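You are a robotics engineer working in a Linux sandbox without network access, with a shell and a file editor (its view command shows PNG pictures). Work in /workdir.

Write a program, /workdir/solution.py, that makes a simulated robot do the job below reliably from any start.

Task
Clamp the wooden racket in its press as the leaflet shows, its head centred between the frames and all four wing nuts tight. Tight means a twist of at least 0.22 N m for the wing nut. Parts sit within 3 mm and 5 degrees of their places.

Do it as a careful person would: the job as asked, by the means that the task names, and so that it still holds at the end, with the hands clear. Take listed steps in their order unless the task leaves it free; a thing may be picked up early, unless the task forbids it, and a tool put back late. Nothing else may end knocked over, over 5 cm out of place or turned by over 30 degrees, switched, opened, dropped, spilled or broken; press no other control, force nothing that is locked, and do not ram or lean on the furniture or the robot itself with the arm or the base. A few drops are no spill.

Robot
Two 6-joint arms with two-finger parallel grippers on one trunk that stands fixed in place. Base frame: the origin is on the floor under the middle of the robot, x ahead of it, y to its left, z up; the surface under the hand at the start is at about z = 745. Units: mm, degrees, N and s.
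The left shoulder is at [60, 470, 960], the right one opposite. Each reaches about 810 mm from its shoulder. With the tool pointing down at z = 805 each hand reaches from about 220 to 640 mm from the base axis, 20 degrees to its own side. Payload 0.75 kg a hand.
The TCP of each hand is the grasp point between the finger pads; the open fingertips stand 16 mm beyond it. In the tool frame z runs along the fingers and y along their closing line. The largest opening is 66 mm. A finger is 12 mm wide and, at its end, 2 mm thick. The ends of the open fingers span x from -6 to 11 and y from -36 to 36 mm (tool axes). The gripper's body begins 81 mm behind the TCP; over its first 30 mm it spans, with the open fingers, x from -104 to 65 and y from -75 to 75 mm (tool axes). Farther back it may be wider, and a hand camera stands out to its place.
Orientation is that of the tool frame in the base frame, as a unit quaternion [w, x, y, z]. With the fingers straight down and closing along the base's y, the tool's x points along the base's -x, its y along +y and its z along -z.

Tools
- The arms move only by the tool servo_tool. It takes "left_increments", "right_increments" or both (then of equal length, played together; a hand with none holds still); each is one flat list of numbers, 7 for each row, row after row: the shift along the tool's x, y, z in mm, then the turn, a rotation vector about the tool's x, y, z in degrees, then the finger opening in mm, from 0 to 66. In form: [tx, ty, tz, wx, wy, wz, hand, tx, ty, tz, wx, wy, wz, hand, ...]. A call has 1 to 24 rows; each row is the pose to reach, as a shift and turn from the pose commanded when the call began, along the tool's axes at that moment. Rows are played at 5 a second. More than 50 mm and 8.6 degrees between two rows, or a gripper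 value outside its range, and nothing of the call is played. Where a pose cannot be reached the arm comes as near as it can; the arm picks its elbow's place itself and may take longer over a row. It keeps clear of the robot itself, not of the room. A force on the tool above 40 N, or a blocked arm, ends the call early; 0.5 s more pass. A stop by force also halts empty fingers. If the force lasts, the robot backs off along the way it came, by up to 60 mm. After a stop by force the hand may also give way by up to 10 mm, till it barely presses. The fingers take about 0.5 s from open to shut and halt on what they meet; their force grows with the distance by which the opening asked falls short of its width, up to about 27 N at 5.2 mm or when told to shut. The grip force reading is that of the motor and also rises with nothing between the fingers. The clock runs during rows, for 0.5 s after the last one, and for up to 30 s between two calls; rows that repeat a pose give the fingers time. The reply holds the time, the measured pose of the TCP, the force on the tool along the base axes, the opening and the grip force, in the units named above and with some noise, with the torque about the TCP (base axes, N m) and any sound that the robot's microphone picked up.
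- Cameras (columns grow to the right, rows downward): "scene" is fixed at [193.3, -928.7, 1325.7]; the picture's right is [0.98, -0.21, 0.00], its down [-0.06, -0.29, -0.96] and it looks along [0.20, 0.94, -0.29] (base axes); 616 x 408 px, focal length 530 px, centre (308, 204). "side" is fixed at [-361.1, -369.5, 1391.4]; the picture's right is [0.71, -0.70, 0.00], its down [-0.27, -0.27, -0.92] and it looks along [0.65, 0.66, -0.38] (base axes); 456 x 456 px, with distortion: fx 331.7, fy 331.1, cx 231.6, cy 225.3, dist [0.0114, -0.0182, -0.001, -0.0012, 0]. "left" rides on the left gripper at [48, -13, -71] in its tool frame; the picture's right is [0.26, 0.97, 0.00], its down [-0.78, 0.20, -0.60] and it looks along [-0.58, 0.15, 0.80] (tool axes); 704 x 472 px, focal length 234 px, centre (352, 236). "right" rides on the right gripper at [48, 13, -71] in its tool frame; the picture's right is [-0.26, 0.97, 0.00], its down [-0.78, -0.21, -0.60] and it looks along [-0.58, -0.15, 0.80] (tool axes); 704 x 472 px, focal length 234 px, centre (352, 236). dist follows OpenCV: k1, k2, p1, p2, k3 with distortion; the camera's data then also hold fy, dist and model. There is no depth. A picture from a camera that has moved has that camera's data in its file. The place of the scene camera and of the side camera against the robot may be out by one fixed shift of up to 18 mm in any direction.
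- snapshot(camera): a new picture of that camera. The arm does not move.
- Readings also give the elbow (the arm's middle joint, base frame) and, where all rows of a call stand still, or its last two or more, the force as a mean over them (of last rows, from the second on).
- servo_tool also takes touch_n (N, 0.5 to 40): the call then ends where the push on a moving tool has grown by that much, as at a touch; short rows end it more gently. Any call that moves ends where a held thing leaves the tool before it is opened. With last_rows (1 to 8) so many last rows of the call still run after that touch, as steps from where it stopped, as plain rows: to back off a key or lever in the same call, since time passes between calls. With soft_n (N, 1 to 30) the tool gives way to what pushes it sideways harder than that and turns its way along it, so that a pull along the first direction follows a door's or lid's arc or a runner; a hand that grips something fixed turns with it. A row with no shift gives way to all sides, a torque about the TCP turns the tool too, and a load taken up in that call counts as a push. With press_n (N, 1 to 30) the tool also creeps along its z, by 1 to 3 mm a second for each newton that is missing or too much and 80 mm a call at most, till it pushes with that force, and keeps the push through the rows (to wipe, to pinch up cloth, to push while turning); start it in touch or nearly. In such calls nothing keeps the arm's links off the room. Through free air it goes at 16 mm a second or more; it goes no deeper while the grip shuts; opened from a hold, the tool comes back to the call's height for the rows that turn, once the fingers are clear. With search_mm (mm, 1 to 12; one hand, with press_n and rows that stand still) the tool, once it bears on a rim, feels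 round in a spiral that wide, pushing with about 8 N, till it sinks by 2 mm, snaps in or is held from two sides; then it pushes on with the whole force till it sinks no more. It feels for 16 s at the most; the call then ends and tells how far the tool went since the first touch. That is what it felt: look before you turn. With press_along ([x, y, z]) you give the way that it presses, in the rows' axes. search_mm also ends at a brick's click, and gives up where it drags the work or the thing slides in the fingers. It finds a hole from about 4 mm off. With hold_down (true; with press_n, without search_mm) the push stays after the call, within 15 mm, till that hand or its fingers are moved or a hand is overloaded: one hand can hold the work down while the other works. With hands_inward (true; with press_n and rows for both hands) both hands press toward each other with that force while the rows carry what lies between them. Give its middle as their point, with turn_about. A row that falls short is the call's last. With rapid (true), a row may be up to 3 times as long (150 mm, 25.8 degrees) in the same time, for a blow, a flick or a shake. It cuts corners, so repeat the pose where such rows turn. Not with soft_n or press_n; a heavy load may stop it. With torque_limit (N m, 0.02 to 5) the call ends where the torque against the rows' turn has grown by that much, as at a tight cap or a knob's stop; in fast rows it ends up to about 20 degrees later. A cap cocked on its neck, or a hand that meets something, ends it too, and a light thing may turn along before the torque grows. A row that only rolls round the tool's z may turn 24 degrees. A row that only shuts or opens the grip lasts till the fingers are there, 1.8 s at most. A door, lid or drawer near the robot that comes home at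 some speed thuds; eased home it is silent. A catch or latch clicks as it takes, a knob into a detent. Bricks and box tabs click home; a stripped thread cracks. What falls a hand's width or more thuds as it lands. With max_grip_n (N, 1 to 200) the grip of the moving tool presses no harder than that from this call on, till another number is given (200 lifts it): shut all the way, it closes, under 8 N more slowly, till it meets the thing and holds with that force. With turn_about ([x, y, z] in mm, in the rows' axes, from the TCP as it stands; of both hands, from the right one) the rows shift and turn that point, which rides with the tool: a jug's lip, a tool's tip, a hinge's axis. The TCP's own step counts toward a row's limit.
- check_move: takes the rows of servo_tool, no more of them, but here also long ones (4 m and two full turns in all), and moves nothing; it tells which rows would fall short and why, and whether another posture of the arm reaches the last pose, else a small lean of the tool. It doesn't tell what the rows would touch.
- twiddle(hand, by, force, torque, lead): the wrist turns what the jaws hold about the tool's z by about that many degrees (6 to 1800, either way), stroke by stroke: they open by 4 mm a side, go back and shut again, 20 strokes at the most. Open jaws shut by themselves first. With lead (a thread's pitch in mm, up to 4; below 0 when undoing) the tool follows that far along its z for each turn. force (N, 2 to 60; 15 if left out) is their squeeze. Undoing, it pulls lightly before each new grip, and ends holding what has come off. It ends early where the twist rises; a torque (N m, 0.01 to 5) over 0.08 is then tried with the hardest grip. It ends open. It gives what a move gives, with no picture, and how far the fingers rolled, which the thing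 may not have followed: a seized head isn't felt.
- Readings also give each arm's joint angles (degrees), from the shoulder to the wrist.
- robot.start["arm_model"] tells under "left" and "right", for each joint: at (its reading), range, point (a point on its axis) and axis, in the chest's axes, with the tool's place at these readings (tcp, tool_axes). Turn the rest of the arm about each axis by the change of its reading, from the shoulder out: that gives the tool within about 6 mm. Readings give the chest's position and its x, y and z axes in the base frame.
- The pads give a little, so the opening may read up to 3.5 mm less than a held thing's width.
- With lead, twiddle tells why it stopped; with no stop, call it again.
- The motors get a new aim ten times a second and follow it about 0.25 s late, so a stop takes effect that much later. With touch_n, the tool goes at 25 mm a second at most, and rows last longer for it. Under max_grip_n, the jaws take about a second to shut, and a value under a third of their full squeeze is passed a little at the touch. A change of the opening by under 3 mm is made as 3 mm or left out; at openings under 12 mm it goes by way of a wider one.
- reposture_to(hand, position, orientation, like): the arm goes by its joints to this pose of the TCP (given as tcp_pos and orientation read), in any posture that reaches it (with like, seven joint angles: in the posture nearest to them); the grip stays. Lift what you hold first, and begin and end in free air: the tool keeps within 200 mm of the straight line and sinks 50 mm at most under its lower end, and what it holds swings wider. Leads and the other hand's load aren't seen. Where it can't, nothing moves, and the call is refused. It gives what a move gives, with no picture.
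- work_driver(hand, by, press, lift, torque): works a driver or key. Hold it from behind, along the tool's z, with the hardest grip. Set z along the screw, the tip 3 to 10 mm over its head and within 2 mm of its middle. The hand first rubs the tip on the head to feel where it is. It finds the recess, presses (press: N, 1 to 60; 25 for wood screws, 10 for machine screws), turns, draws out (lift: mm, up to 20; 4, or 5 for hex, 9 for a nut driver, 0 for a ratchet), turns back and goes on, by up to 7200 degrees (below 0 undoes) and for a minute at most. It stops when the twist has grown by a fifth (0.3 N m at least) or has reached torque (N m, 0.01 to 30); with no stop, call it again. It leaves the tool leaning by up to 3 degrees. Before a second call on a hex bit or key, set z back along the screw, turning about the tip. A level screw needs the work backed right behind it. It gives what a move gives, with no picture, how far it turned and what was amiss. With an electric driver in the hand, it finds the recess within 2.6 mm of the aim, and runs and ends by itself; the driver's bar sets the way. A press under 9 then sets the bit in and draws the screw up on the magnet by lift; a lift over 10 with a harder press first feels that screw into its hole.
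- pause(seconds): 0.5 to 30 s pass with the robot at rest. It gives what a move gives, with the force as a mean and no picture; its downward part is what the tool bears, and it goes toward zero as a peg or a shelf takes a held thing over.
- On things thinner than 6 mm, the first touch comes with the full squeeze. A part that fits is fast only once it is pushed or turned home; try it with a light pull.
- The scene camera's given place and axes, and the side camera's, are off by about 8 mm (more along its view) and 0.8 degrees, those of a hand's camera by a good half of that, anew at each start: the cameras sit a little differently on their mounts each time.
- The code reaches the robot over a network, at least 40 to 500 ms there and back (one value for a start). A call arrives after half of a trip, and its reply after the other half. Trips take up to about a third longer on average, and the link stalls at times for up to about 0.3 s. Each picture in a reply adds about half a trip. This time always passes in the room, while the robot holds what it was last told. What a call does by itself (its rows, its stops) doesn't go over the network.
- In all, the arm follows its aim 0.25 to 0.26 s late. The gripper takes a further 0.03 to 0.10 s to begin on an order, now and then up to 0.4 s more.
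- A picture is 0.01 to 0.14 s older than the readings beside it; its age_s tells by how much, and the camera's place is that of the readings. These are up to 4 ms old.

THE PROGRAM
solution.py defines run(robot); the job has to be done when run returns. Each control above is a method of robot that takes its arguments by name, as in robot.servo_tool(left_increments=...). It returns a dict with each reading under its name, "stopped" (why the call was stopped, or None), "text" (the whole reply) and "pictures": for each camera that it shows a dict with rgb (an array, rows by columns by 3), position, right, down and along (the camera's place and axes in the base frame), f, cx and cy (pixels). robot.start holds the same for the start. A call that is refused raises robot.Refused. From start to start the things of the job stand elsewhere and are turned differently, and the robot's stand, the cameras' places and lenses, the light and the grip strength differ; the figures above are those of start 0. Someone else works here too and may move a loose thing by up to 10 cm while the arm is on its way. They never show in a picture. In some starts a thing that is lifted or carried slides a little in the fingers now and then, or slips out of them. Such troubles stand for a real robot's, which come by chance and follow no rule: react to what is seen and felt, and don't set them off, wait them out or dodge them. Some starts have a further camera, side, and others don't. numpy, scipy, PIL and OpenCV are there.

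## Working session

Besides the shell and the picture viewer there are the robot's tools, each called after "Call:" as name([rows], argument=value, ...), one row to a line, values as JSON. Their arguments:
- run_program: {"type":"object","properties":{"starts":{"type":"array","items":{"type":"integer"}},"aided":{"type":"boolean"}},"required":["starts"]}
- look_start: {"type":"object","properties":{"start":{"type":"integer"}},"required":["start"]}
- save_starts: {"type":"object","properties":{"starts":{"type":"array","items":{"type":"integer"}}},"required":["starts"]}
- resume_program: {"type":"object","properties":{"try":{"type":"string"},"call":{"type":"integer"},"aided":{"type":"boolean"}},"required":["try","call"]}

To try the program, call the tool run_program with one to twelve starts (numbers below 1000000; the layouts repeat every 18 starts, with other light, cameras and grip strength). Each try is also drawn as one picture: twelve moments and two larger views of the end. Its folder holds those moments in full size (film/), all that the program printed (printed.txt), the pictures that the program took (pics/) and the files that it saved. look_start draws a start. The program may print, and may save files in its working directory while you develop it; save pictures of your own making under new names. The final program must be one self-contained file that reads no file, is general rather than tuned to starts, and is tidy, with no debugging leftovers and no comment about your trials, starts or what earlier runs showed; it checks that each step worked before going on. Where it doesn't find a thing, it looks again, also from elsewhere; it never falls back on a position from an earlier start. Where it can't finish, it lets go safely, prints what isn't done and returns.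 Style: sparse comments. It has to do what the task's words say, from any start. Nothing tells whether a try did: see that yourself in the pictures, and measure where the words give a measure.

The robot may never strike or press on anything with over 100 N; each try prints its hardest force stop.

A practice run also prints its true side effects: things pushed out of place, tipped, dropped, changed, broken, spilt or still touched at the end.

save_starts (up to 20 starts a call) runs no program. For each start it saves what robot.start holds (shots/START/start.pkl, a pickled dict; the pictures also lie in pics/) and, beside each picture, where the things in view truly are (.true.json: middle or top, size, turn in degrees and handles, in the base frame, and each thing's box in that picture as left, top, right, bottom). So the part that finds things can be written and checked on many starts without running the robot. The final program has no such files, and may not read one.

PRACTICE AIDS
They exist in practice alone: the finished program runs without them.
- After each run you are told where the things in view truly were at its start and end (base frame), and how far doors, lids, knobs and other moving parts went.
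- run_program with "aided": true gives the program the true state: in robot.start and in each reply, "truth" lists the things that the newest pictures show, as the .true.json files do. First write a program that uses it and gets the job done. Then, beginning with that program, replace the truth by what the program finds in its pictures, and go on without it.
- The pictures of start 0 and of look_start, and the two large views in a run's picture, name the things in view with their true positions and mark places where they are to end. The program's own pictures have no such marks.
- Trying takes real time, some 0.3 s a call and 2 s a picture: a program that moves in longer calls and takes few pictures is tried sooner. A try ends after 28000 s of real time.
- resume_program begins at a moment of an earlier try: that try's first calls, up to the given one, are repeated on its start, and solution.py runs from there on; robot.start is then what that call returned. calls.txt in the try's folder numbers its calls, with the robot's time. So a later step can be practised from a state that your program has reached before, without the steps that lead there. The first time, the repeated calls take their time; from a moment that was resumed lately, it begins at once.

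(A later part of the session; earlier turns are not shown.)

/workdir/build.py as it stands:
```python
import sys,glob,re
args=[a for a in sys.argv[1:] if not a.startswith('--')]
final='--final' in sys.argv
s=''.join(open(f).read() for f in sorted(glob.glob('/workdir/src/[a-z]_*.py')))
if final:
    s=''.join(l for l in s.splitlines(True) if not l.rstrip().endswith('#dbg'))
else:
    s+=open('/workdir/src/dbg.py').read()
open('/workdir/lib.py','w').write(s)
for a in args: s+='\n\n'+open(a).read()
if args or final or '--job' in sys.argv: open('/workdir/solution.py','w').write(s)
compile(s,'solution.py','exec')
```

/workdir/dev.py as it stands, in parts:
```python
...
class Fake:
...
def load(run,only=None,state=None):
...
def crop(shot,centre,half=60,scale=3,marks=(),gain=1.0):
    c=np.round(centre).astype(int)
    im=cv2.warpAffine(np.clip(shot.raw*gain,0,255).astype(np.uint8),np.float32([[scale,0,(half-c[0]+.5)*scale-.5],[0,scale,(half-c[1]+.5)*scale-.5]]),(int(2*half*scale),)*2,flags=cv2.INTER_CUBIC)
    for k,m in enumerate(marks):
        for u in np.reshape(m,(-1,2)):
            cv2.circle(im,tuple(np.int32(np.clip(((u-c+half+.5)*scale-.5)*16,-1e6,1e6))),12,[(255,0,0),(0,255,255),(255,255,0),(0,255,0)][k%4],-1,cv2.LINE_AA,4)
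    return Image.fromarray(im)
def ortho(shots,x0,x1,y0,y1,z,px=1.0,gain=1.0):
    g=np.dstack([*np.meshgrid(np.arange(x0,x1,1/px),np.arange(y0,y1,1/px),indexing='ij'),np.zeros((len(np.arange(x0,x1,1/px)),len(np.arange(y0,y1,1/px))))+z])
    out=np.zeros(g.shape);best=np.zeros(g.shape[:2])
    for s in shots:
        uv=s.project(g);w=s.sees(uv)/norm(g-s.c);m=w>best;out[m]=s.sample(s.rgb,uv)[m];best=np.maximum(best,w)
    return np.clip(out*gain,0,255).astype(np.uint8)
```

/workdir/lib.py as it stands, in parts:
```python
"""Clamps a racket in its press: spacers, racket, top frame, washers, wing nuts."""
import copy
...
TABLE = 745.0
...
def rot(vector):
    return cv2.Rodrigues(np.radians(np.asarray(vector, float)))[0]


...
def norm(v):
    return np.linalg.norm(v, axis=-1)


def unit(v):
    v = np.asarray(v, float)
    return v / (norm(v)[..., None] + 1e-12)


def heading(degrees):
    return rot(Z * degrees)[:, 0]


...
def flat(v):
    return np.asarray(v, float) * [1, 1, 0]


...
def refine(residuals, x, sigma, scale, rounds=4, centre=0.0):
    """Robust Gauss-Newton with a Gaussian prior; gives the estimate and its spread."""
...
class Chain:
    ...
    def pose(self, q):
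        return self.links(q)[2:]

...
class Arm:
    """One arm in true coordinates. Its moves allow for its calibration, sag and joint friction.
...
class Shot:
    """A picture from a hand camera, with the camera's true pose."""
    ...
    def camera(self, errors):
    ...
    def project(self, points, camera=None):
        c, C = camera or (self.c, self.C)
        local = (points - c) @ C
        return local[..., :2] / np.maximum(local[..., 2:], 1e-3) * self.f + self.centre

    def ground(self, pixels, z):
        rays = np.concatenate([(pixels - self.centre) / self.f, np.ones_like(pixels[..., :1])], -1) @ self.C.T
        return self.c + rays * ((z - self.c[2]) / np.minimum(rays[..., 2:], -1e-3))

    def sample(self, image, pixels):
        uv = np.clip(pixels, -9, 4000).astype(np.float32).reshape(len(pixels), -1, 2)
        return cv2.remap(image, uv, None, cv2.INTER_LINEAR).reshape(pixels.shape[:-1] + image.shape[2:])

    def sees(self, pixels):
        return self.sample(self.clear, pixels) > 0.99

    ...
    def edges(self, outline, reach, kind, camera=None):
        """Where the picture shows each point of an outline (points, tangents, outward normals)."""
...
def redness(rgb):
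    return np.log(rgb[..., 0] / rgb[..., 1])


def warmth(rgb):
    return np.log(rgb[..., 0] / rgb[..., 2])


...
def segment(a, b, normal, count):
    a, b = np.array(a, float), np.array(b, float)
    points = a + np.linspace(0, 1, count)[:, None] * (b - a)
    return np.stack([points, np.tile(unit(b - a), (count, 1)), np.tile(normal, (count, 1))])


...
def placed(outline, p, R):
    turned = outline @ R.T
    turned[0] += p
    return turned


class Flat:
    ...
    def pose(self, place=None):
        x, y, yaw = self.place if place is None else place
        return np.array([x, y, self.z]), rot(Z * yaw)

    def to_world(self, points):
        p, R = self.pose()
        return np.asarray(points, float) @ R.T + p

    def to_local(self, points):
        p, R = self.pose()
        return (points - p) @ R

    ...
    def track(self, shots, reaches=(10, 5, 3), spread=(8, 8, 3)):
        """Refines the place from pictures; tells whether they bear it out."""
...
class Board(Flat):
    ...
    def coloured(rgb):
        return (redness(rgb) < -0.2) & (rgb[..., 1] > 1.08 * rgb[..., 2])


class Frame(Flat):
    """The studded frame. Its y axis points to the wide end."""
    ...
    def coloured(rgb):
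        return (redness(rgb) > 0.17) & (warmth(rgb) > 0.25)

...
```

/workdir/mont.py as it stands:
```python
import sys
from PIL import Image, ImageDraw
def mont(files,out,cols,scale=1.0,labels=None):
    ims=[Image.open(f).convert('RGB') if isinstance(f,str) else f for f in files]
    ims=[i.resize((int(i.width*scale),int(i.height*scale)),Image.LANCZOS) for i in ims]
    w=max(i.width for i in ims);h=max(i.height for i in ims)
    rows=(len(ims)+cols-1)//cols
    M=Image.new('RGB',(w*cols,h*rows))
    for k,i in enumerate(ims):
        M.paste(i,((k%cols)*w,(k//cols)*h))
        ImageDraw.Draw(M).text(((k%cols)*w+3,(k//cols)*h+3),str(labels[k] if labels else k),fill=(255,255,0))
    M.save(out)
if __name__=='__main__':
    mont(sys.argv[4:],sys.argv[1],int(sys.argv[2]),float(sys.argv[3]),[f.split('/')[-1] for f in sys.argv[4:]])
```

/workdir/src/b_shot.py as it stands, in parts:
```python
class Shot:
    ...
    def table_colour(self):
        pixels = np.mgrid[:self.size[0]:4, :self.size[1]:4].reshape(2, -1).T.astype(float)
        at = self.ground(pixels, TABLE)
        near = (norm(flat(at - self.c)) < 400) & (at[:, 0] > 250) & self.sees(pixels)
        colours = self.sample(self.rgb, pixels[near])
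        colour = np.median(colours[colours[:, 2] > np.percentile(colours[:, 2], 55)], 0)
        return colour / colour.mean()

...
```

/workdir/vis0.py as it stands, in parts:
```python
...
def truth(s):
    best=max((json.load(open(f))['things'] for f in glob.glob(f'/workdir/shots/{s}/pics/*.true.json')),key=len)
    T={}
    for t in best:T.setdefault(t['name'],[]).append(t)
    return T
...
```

View /workdir/v/a.png

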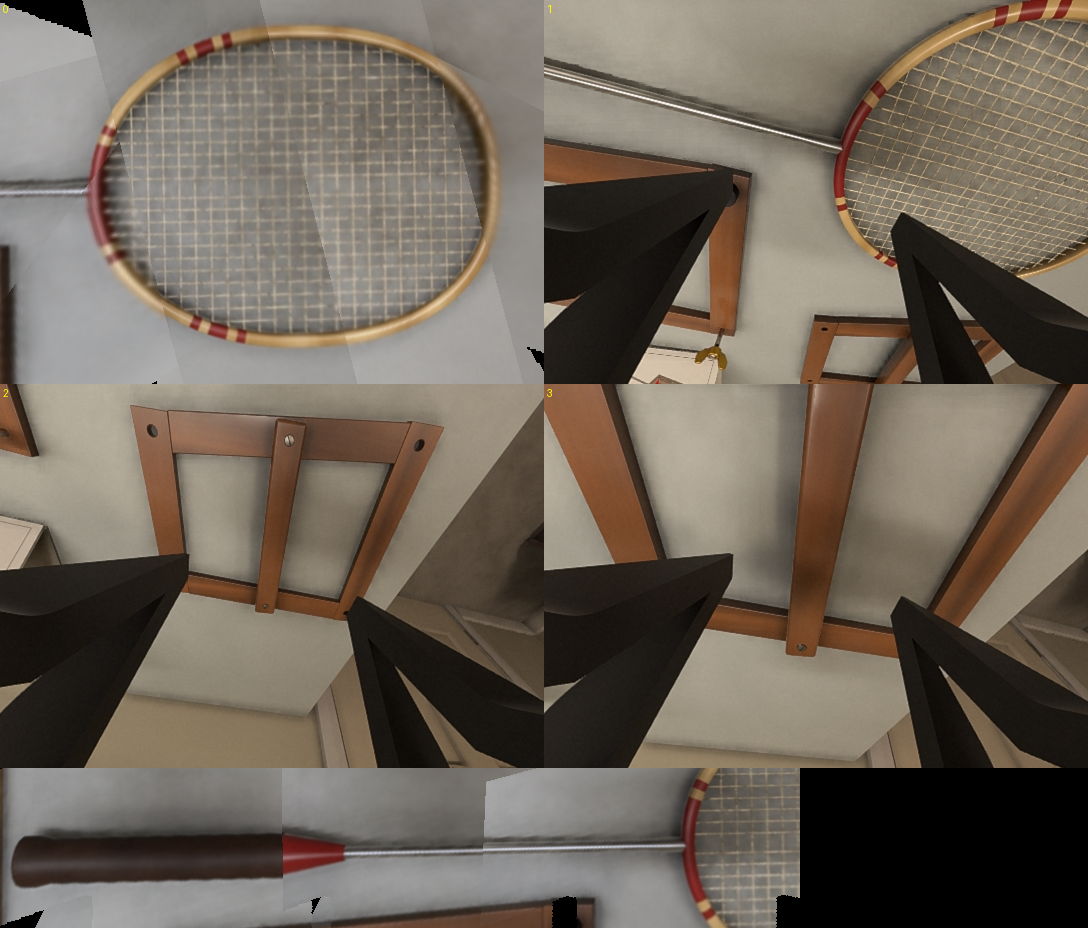

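```bash
cd /workdir && cat > an8.py <<'E'
from dev import *
job,sh=load('013_start8'); n=sorted(sh)
def rim_edge(profile,inside,outside):
    return profile[...,2]-profile[...,1], (np.abs(redness(inside)-0.27)<0.16)&(warmth(inside)>0.4)
A=np.radians(np.arange(0,360,2.))
def outline(x,eye):
    def mid(A):
        r=1/np.sqrt((np.sin(A)/x[3])**2+(np.cos(A)/x[4])**2)
        r=r+np.sin(2*A)**2*(x[5]+x[6]*np.cos(A)+x[7]*np.cos(2*A))+x[12]*np.sin(A)**2*np.cos(A)
        P=np.c_[r*np.sin(A),r*np.cos(A),0*A]; P[:,2]=x[10]-x[11]/127*P[:,1]
        return P@rot(Z*x[2]).T+[x[0],x[1],745]
    P=mid(A);T=unit(mid(A+.01)-mid(A-.01));out=np.cross(Z,T);L=[]
    N=unit(np.cross(T,P-eye));N*=np.sign((N*out).sum(1))[:,None]
    nr,nz=(N*out).sum(1,keepdims=True),N[:,2:]
    off=(x[8]**2*nr*out+x[9]**2*nz*Z)/np.hypot(x[8]*nr,x[9]*nz)
    return np.concatenate([np.stack([P+s*off,T,s*N]) for s in (1,-1)],1)
x=np.array([320,673,1,97,123,2,0,0,4,5,7,2,0.]);x0=x.copy();S=[sh[k] for k in n[:4]]
for reach in (8,5,3,2):
    M=[s.edges(outline(x,s.c),reach,rim_edge) for s in S]
    f=lambda x:np.concatenate([((s.project(outline(x,s.c)[0])-m[0])*m[1]).sum(1)[m[2]] for s,m in zip(S,M)])
    x,d=refine(f,x,[9,9,3,5,5,5,5,5,2,2,2,1,5],.4,4,x0); print(x,np.median(abs(f(x)))*1.48,[m[2].sum() for m in M])
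print(d)
# bar
top=job.top; top.track([sh[n[6]]]); 
for k in n[6:]:
    s=sh[k]; e=top.to_local(s.c); print('eye',e)
    for sg in (1,-1):
        o=placed(segment([-50,sg*10,28],[50,sg*10,28],Y*sg,20),*top.pose()); fo,a,g,_=s.edges(o,12,wood_edge)
        print(sg,[np.median(top.to_local(s.ground(fo[g],745+z))[:,1]).round(2) for z in (9,28)],g.sum())
s=sh[n[6]]
ims=[crop(s,s.project(top.to_world(p+Z*9)),16,8,[s.project(top.to_world(p+Z*9+4*np.array([heading(a) for a in range(0,360,30)])))]) for p in Frame.STUDS[[1,3]]]
ims+=[crop(sh[n[7]],sh[n[7]].project(top.to_world([90,0,20])),32,4,[sh[n[7]].project(top.to_world([[x,y,z] for x in (72,100) for y in (-10,10) for z in (9,28)]))])]
mont(ims,'v/a.png',3)
E
python3 an8.py
```

```text
[316.17 674.99   1.1   96.85 124.68   3.42   2.45   1.78   3.89   5.07   5.98   1.86   0.57] 0.3183396471484754 [np.int64(223), np.int64(208), np.int64(152), np.int64(85)]
[316.17 675.03   1.04  96.89 124.82   3.34   2.45   1.78   3.84   5.31   6.2    1.7    0.55] 0.2981355412191725 [np.int64(262), np.int64(217), np.int64(169), np.int64(99)]
[316.17 675.04   1.05  96.89 124.84   3.32   2.43   1.77   3.83   5.34   6.24   1.62   0.53] 0.2802702482472429 [np.int64(261), np.int64(216), np.int64(169), np.int64(93)]
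[316.17 675.04   1.06  96.87 124.84   3.33   2.42   1.75   3.83   5.36   6.25   1.58   0.53] 0.2751002938475323 [np.int64(261), np.int64(216), np.int64(171), np.int64(85)]
[0.05 0.21 0.12 0.12 0.25 0.12 0.25 0.25 0.05 0.28 0.23 0.35 0.3 ]
track TopFrame [595.66 727.19   7.29] [ 0.15 -0.31 -0.04] 0.96 [0.08 0.1  0.05]
eye [-100.55  -17.15  270.78]
1 [np.float64(14.82), np.float64(12.5)] 20
-1 [np.float64(-12.79), np.float64(-13.1)] 20
eye [-55.81 -10.44 154.88]
1 [np.float64(15.14), np.float64(11.81)] 19
-1 [np.float64(-13.46), np.float64(-13.07)] 19
```

View /workdir/v/a.png

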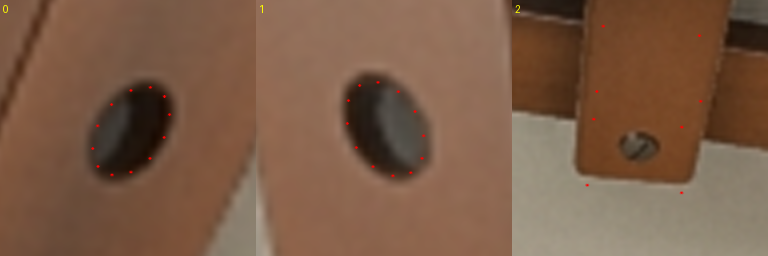

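```bash
cd /workdir
cat > an8.py <<'E'
from dev import *
job,sh=load('011_start8'); n=sorted(sh)
c=np.array([398.,-60,761]); S=sorted(sh.values(),key=lambda s:norm(s.c-c)+1e3*(not s.sees(s.project(c[None]))[0]))[:2]
ims=[]
for s in S:
    print(s.n,s.c-c); im=ortho([s],c[0]-24,c[0]+24,c[1]-24,c[1]+24,761,8,1.4); im[::40]//=2; im[:,::40]//=2; ims.append(Image.fromarray(im))
s=sh[100]; c=np.r_[job.board.to_world([58,84,9])]
def ring(r,z): return c+Z*z+r*np.array([heading(a) for a in range(0,360,20)])
W=np.array([[7,3],[12,5],[17,11],[18,16],[15,20],[11,19],[7,12],[6,9]])
ims.append(crop(s,s.project(c+Z*9),48,4,[s.project(ring(7,0)),s.project(ring(7,9)),s.project(ring(3.3,9)),s.project(c+np.array([[sg*x,y,z] for sg in (1,-1) for x,z in W for y in (-1.5,1.5)]))],1.6))
mont(ims,'v/a.png',3)
E
python3 an8.py
```

```text
97 [-58.66 135.13 118.41]
105 [-58.86 136.14 120.71]
```

View /workdir/v/a.png

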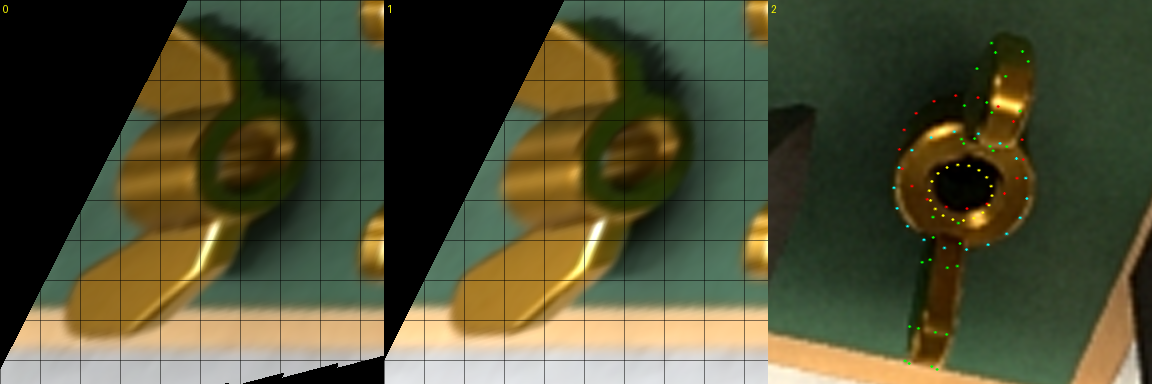

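```bash
cd /workdir && cat > an8.py <<'E'
from dev import *
job,sh=load('011_start8')
P=np.array([job.board.to_world([-50,0,9]),job.board.to_world([125,100,0]),job.frame.to_world([0,0,0])])
print([(k,np.int32(s.sample(s.rgb,s.project(P))[:,1]*s.sees(s.project(P))).tolist()) for k,s in sh.items()][:34:2])
for st in range(0,18):
    S=pickle.load(open(f'shots/{st}/start.pkl','rb')); s=Shot(Arm(Fake(S),'right'),S['pictures']['right'])
    v=s.rgb[s.clear>0]+1; gray=v[(abs(redness(v))<.08)&(abs(warmth(v))<.12)]; felt=v[Board.coloured(v)]
    br=v[(warmth(v)>1.1)&(redness(v)>.1)&(redness(v)<.5)&(v[:,0]>70)]
    print(st,'cast',s.arm.cast,'table',int(np.percentile(gray[:,1],70)),'felt',np.median(felt,0).round(),'finger',np.median(s.rgb[250:300,20:100].reshape(-1,3),0).round(),'brass',len(br),np.median(br,0).round() if len(br) else 0)
E
python3 an8.py | sed 's/  */ /g'
```

```text
[(3, [84, 0, 0]), (7, [86, 189, 0]), (11, [101, 0, 0]), (15, [77, 194, 195]), (20, [0, 177, 139]), (24, [0, 0, 135]), (28, [0, 168, 154]), (32, [0, 0, 0]), (36, [76, 171, 0]), (41, [0, 0, 0]), (47, [0, 0, 0]), (53, [0, 0, 0]), (60, [0, 0, 0]), (65, [0, 0, 0]), (72, [0, 0, 0]), (77, [0, 0, 0]), (86, [0, 0, 0])]
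0 cast [1.09 1.01 0.9 ] table 149 felt [53. 76. 60.] finger [104. 77. 51.] brass 117 [102. 77. 28.]
1 cast [1.07 1.02 0.92] table 151 felt [52. 74. 59.] finger [125. 120. 118.] brass 94 [115. 89. 34.]
2 cast [1.08 1.02 0.9 ] table 171 felt [60. 86. 68.] finger [154. 153. 153.] brass 95 [128. 99. 33.]
3 cast [1.08 1.02 0.9 ] table 167 felt [61. 86. 69.] finger [136. 135. 134.] brass 31 [88. 73. 23.]
4 cast [1.11 1. 0.89] table 210 felt [71. 97. 78.] finger [180. 177. 176.] brass 47 [96. 79. 24.]
5 cast [1.06 1.01 0.93] table 200 felt [ 77. 109. 87.] finger [168. 169. 169.] brass 45 [112. 89. 32.]
6 cast [1.01 1.02 0.97] table 156 felt [50. 72. 57.] finger [115. 92. 97.] brass 249 [107. 81. 27.]
7 cast [1.01 1.02 0.97] table 180 felt [65. 93. 75.] finger [163. 164. 164.] brass 74 [116. 89. 30.]
8 cast [1.06 1.01 0.92] table 178 felt [61. 87. 69.] finger [161. 153. 151.] brass 146 [103. 76. 28.]
9 cast [1.05 1.02 0.93] table 178 felt [67. 97. 77.] finger [150. 151. 150.] brass 50 [141. 107. 42.]
10 cast [1.14 1.01 0.85] table 179 felt [61. 85. 67.] finger [150. 134. 132.] brass 131 [94. 68. 24.]
11 cast [1.05 1.03 0.92] table 183 felt [62. 88. 70.] finger [158. 140. 136.] brass 46 [94. 71. 24.]
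12 cast [1.1 1.01 0.89] table 164 felt [63. 90. 71.] finger [112. 95. 85.] brass 62 [102. 79. 28.]
13 cast [1.07 1.01 0.92] table 202 felt [67. 92. 74.] finger [159. 133. 115.] brass 24 [104. 81. 27.]
14 cast [1.09 1.01 0.91] table 155 felt [59. 84. 66.] finger [132. 125. 123.] brass 61 [98. 75. 25.]
15 cast [1.11 1.02 0.87] table 163 felt [60. 86. 68.] finger [149. 150. 148.] brass 30 [97. 71. 30.]
16 cast [1.06 1.02 0.91] table 179 felt [67. 96. 76.] finger [144. 142. 137.] brass 49 [104. 80. 29.]
17 cast [1.1 1.02 0.89] table 179 felt [ 70. 101. 80.] finger [159. 160. 161.] brass 81 [112. 87. 33.]
```

```bash
cd /workdir && sed -i 's|        return colour / colour.mean()|        return colour / 175|' src/b_shot.py && cat > src/c_parts.py <<'E'


def ramp(value, low, high):
    return np.clip((value - low) / (high - low), 0, 1)


def circle(radius, z, count=20):
    return np.array([radius * heading(a) + z * Z for a in np.arange(count) * 360 / count])


def prism(cap, through):
    """Faces of a prism, each with its outward normal."""
    centre, other = cap.mean(0) + through / 2, cap + through
    faces = [cap, other] + [np.array([cap[i - 1], cap[i], other[i], other[i - 1]]) for i in range(len(cap))]
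    normals = [unit(np.cross(f[1] - f[0], f[2] - f[1])) for f in faces]
    return [(f, n * np.sign(n @ (f.mean(0) - centre))) for f, n in zip(faces, normals)]


def compare(rgb, clear, likeness, drawings):
    """How well each drawing of a part fits at every shift, by its colour and by its edges."""
    logs = np.log(rgb + 10)
    like = likeness(rgb + 4).astype(np.float32)
    slope = cv2.Scharr(logs, -1, 1, 0) + 1j * cv2.Scharr(logs, -1, 0, 1)
    grain = (slope ** 2).sum(-1) / ((np.abs(slope) ** 2).sum(-1) + 10)

    def spread(image, weights):
        return cv2.matchTemplate(np.float32(image * clear), np.float32(weights), cv2.TM_CCORR)

    def mean(weights, total=None):
        total = spread(like, weights) if total is None else total
        return total / np.maximum(spread(1, weights), 0.5 * weights.sum() + 1e-3)

    for shade, own, around in drawings:
        slope = cv2.Scharr(shade, -1, 1, 0) + 1j * cv2.Scharr(shade, -1, 0, 1)
        line = slope ** 2
        edges = mean(np.abs(line), spread(grain.real, line.real) + spread(grain.imag, line.imag))
        yield 0.5 * (mean(own) - mean(around)) + 0.5 * edges


def summit(scores):
    """The highest score and its place, to a fraction of a cell."""
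    i, j = np.unravel_index(scores[1:-1, 1:-1].argmax(), np.subtract(scores.shape, 2))
    near = scores[i:i + 3, j:j + 3]
    shifts = [np.clip(0.5 * (a - c) / min(a - 2 * b + c, -1e-6), -1, 1) for a, b, c in (near[1], near[:, 1])]
    return near[1, 1], np.array([j + 1, i + 1]) + shifts


class Part:
    """A fitting. `p` is the middle of its height on its axis, the third column of `R` that axis."""
    shiny = True
    score = 0.0

    def __init__(self, p, R=np.eye(3)):
        self.p, self.R = np.asarray(p, float), R

    @property
    def tilt(self):
        return np.degrees(np.arccos(np.clip(self.R[2, 2], -1, 1)))

    def points(self):
        return np.concatenate([face for face, _ in self.faces]) @ self.R.T + self.p

    def depth(self):
        """How far it reaches below its middle."""
        return self.p[2] - self.points()[:, 2].min()

    def draw(self, shot, corner, size):
        """Its shading in a window of a picture, where its own colour shows, and its surroundings."""
        fine = 3
        canvas = np.zeros((size * fine, size * fine, 3), np.float32)
        shown = []
        for index, (face, normal) in enumerate(self.faces):
            face, normal = face @ self.R.T + self.p, self.R @ normal
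            if normal @ (shot.c - face[0]) > 0:
                shown.append((norm(face.mean(0) - shot.c), index, face, normal))
        for _, index, face, normal in sorted(shown, key=lambda entry: -entry[0]):
            top = normal[2] > 0.4
            layers = [(face, (1 if top or not self.shiny else 0.6, top or not self.shiny, 1))]
            if index < 2:
                layers.append((face.mean(0) + (face - face.mean(0)) * self.bore / self.width, (0.5, 0, 1)))
            for outline, colour in layers:
                uv = (shot.project(outline) - corner + 0.5) * fine - 0.5
                cv2.fillConvexPoly(canvas, np.int32(np.round(uv * 16)), [float(v) for v in colour], shift=4)
        band = int(2.5 * fine * shot.f / norm(self.p - shot.c)) * 2 + 3
        canvas[..., 2] = cv2.dilate(canvas[..., 2], cv2.getStructuringElement(cv2.MORPH_ELLIPSE, (band, band))) - canvas[..., 2]
        return cv2.split(cv2.resize(canvas, (size, size), interpolation=cv2.INTER_AREA))

    def fitted(self, shot, reach, normal=Z):
        """This part, slid in the plane with that normal to where the picture shows it best."""
        middle = shot.project(self.p)
        scale = shot.f / max((self.p - shot.c) @ shot.C[:, 2], 20)
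        half = int(np.abs(shot.project(self.points()) - middle).max() + 3 * scale + 3)
        slack = int(reach * scale) + 2
        if half > 110 or (middle < 0).any() or (middle > shot.size).any():
            return type(self)(self.p, self.R)
        corner = np.round(middle) - half
        window = np.dstack(np.meshgrid(*[np.arange(-slack, 2 * half + slack + 1.0)] * 2)) + corner
        scores, = compare(shot.sample(shot.rgb, window), shot.sees(window), self.likeness,
                          [self.draw(shot, corner, 2 * half + 1)])
        score, at = summit(scores)
        ray = shot.C @ np.r_[(middle + at - slack - shot.centre) / shot.f, 1]
        part = type(self)(shot.c + ray * ((self.p - shot.c) @ normal) / (ray @ normal), self.R)
        part.score = float(score) - 0.3 * (1 - shot.sees(shot.project(part.points())).mean()) * (shot.opening > 26)
        return part

    @classmethod
    def glimpses(cls, shot, count=8):
        """Places where a picture shows something like this part."""
        cell = 1.25
        middle = shot.ground(shot.centre - [0, 90], TABLE)
        grid = np.dstack([*np.meshgrid(*[np.arange(-200, 201) * cell] * 2), np.full((401, 401), 14.0)]) + middle
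        uv = shot.project(grid)
        radius = norm(np.dstack(np.meshgrid(*[np.arange(-14, 15) * cell] * 2)))
        disc = np.float32(ramp(radius, cls.blob + 0.7, cls.blob - 0.7))
        around = np.float32((radius > cls.span / 2 * 0.9 + 1) & (radius < cls.span / 2 + 5))
        scores, = compare(shot.sample(shot.rgb, uv), shot.sees(uv), cls.likeness, [(disc, disc, around)])
        grid, places = grid[14:-14, 14:-14], []
        while len(places) < count and scores.max() > 0.15:
            places.append(grid[np.unravel_index(scores.argmax(), scores.shape)])
            scores[norm(grid - places[-1]) < cls.span * 0.7] = 0
        return places


class Spacer(Part):
    name, width, span, height, bore, blob, shiny = "spacer", 18.0, 18.0, 9.5, 8.0, 9.5, False
    faces = prism(circle(9, -4.75), 9.5 * Z)
    attitudes = [np.eye(3)] + [rot(Z * yaw) @ rot(Y * tilt) for tilt, last in ((42, 360), (90, 180)) for yaw in range(0, last, 30)]

    @staticmethod
    def likeness(rgb):
        return ramp(rgb.max(-1), 85, 60) * ramp(redness(rgb), -0.22, -0.12) * ramp(warmth(rgb), 0.5, 0.3)


class Washer(Part):
    name, width, span, height, bore, blob = "washer", 22.0, 22.0, 3.0, 7.8, 11.0
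    faces = prism(circle(11, -1.5), 3 * Z)
    attitudes = [np.eye(3)] + [rot(Z * yaw) @ rot(Y * 28) for yaw in range(0, 360, 45)]

    @staticmethod
    def likeness(rgb):
        grey = ramp(redness(rgb), -0.22, -0.12) * ramp(warmth(rgb), 0.35, 0.2) * ramp(rgb.max(-1), 35, 55)
        return grey * (0.7 + 0.3 * ramp(np.abs(rgb[..., 1] - 165), 30, 60))


class Nut(Part):
    """Its wings lie along its x axis."""
    name, width, span, height, bore, blob = "wing nut", 14.0, 36.0, 20.0, 7.4, 9.0
    WING = np.array([[6, -7.5], [12, -5], [17, 1], [18, 6], [15.5, 10], [11, 9], [7.5, 3], [6, -1]])
    faces = prism(circle(7, -10), 9 * Z)
    for sign in (1, -1):
        faces = faces + prism(np.insert(WING * [sign, 1], 1, -1.8, 1), 3.6 * Y)
    attitudes = ([rot(Z * yaw) for yaw in range(0, 180, 20)]
                 + [rot(Z * yaw) @ rot(X * 90) for yaw in range(0, 360, 20)])

    @staticmethod
    def likeness(rgb):
        return ramp(np.log(rgb[..., 1] / rgb[..., 2]), 0.55, 0.85) * ramp(redness(rgb), 0.02, 0.14)
E
cat > an8.py <<'E'
from dev import *
import time
lib.VERBOSE=False
def support(job,p):
    l=job.board.to_local(p)
    if abs(l[0])<6 and abs(l[1])<100: return 762
    return 754 if (abs(l[:2])<Board.HALF).all() else 745
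def study(job,kind,shot,p,reach):
    best=None
    for R in kind.attitudes:
        q=kind(p,R); q.p=shot.ground(shot.project(p),support(job,p)+q.depth())
        q=q.fitted(shot,reach); q.score-=0.04*(q.tilt>5)
        if best is None or q.score>best.score: best=q
    return best
for run,s0,ns in (('011_start8',8,(5,15,36,38)),):
    job,sh=load(run); T=truth(s0); fix=flat(job.board.place-T['fittings board'][0]['centre'])
    for a in (job.left,job.right):
        k=[s for s in sh.values() if s.arm is a]; g=175/np.median([np.percentile(s.rgb[...,1],80) for s in k[:7]]); 
        for s in k: s.rgb*=g
    for n in ns:
        s=sh[n]
        for kind,name in ((Spacer,'black spacer'),(Washer,'steel washer'),(Nut,'wing nut')):
            t=time.time(); out=[]
            for p in kind.glimpses(s):
                q=study(job,kind,s,p,8); d=[q.p-fix-t['centre'] for t in T[name]]; e=min(d,key=norm)
                out.append('%.2f/%d'%(q.score,q.tilt)+(str(e.round(1)) if norm(e)<8 else 'X'))
            print(n,kind.name,'%.1fs'%(time.time()-t),*out)
E
python3 build.py; python3 an8.py | sed 's/  */ /g;s/\b0\././g'
```

```text
5 spacer .5s .68/0[ 1.3 -1. -.2] .78/0[ .9 -.4 -.2] .66/0[ .7 -.3 -.2] .55/0[ . -.9 -.2] .24/90X .38/42X .35/42X .32/90X
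5 washer .3s .76/0[-.3 -.1 .5] .73/0[-.3 -.4 .5] .75/0[.2 .7 .5] .73/0[. .4 .5] .62/0X .44/0X .38/0X .21/27X
5 wing nut .8s .46/0[-.9 -.3 . ] .42/0[-.4 -.3 . ] .38/0[-.2 -.3 . ] .11/0X .43/90[-1.9 -1.8 . ] .23/0X .22/0X .50/90[ .8 -.6 . ]
15 spacer .6s .79/0[ 1.1 -.6 -.2] .66/0[ .9 -.5 -.2] .64/0[-. -.8 -.2] .31/42X .31/42X .29/42X .34/42X .30/42X
15 washer .3s .73/0[ . -.4 .5] .73/0[.7 .3 .5] .64/0[-. -.8 .5] .66/0[.1 . .5] .58/0X .45/0X .38/0X .22/0X
15 wing nut .9s .56/0[ . -.4 . ] .53/0[ .6 -.5 . ] .59/0[-.7 -.8 . ] .51/90[-1.5 -1.8 . ] .20/0X .22/0X .13/0X .16/90X
36 spacer .4s .77/0[ .9 -.5 -.2] .74/0[ .2 -1. -.2] .66/0[-. -.7 -.2] .62/90[-2.3 .8 4. ] .34/90X .38/42X .38/0X .33/42X
36 washer .2s .77/0[. .6 .5] .78/0[-.2 .2 .5] .79/0[-.4 -.2 .5] .68/0[-.6 -.6 .5] .46/0X .45/0X .38/0X .38/0X
36 wing nut .8s .53/0[-1. .3 . ] .45/0[-.6 -.1 . ] .43/0[-.4 .3 . ] .23/0X .54/90[-1.6 -1. . ] .23/0X .23/0X .20/0X
38 spacer .6s .75/0[ .6 -1.1 -.2] .75/0[ 1.2 -.4 -.2] .68/0[ .3 -1. -.2] .61/42[-1.6 -.2 4.6] .24/90X .26/90X .24/42X .34/0X
38 washer .3s .69/0[ .1 -.1 .5] .66/0[.2 .4 .5] .67/0[.4 .6 .5] .60/0[-. -.7 .5] .44/27X .44/0X .36/0X .34/0X
38 wing nut .8s .47/0[-.7 .2 . ] .47/0[-.9 .2 . ] .46/0[-.7 .1 . ] .49/90[-2.2 -1.3 . ] .23/0X .21/0X .23/0X .20/0X
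```

```bash
cd /workdir && ls && wc -l src/*
```

```text
an0.py
an1.py
an2.py
an3.py
an4.py
an5.py
an6.py
an7.py
an8.py
an9.py
build.py
dev.py
e1.py
e2.py
fit0.pkl
fit1.pkl
fit3.pkl
lib.py
mont.py
pics
plot.py
runs
shots
solution.py
src
start0
t1.py
t2.py
t3.py
t4.py
t_off1.py
v
vis0.py
x0.py
  286 src/a_core.py
  331 src/b_shot.py
  157 src/c_parts.py
  103 src/d_survey.py
   52 src/dbg.py
   31 src/j_job.py
  960 total
```

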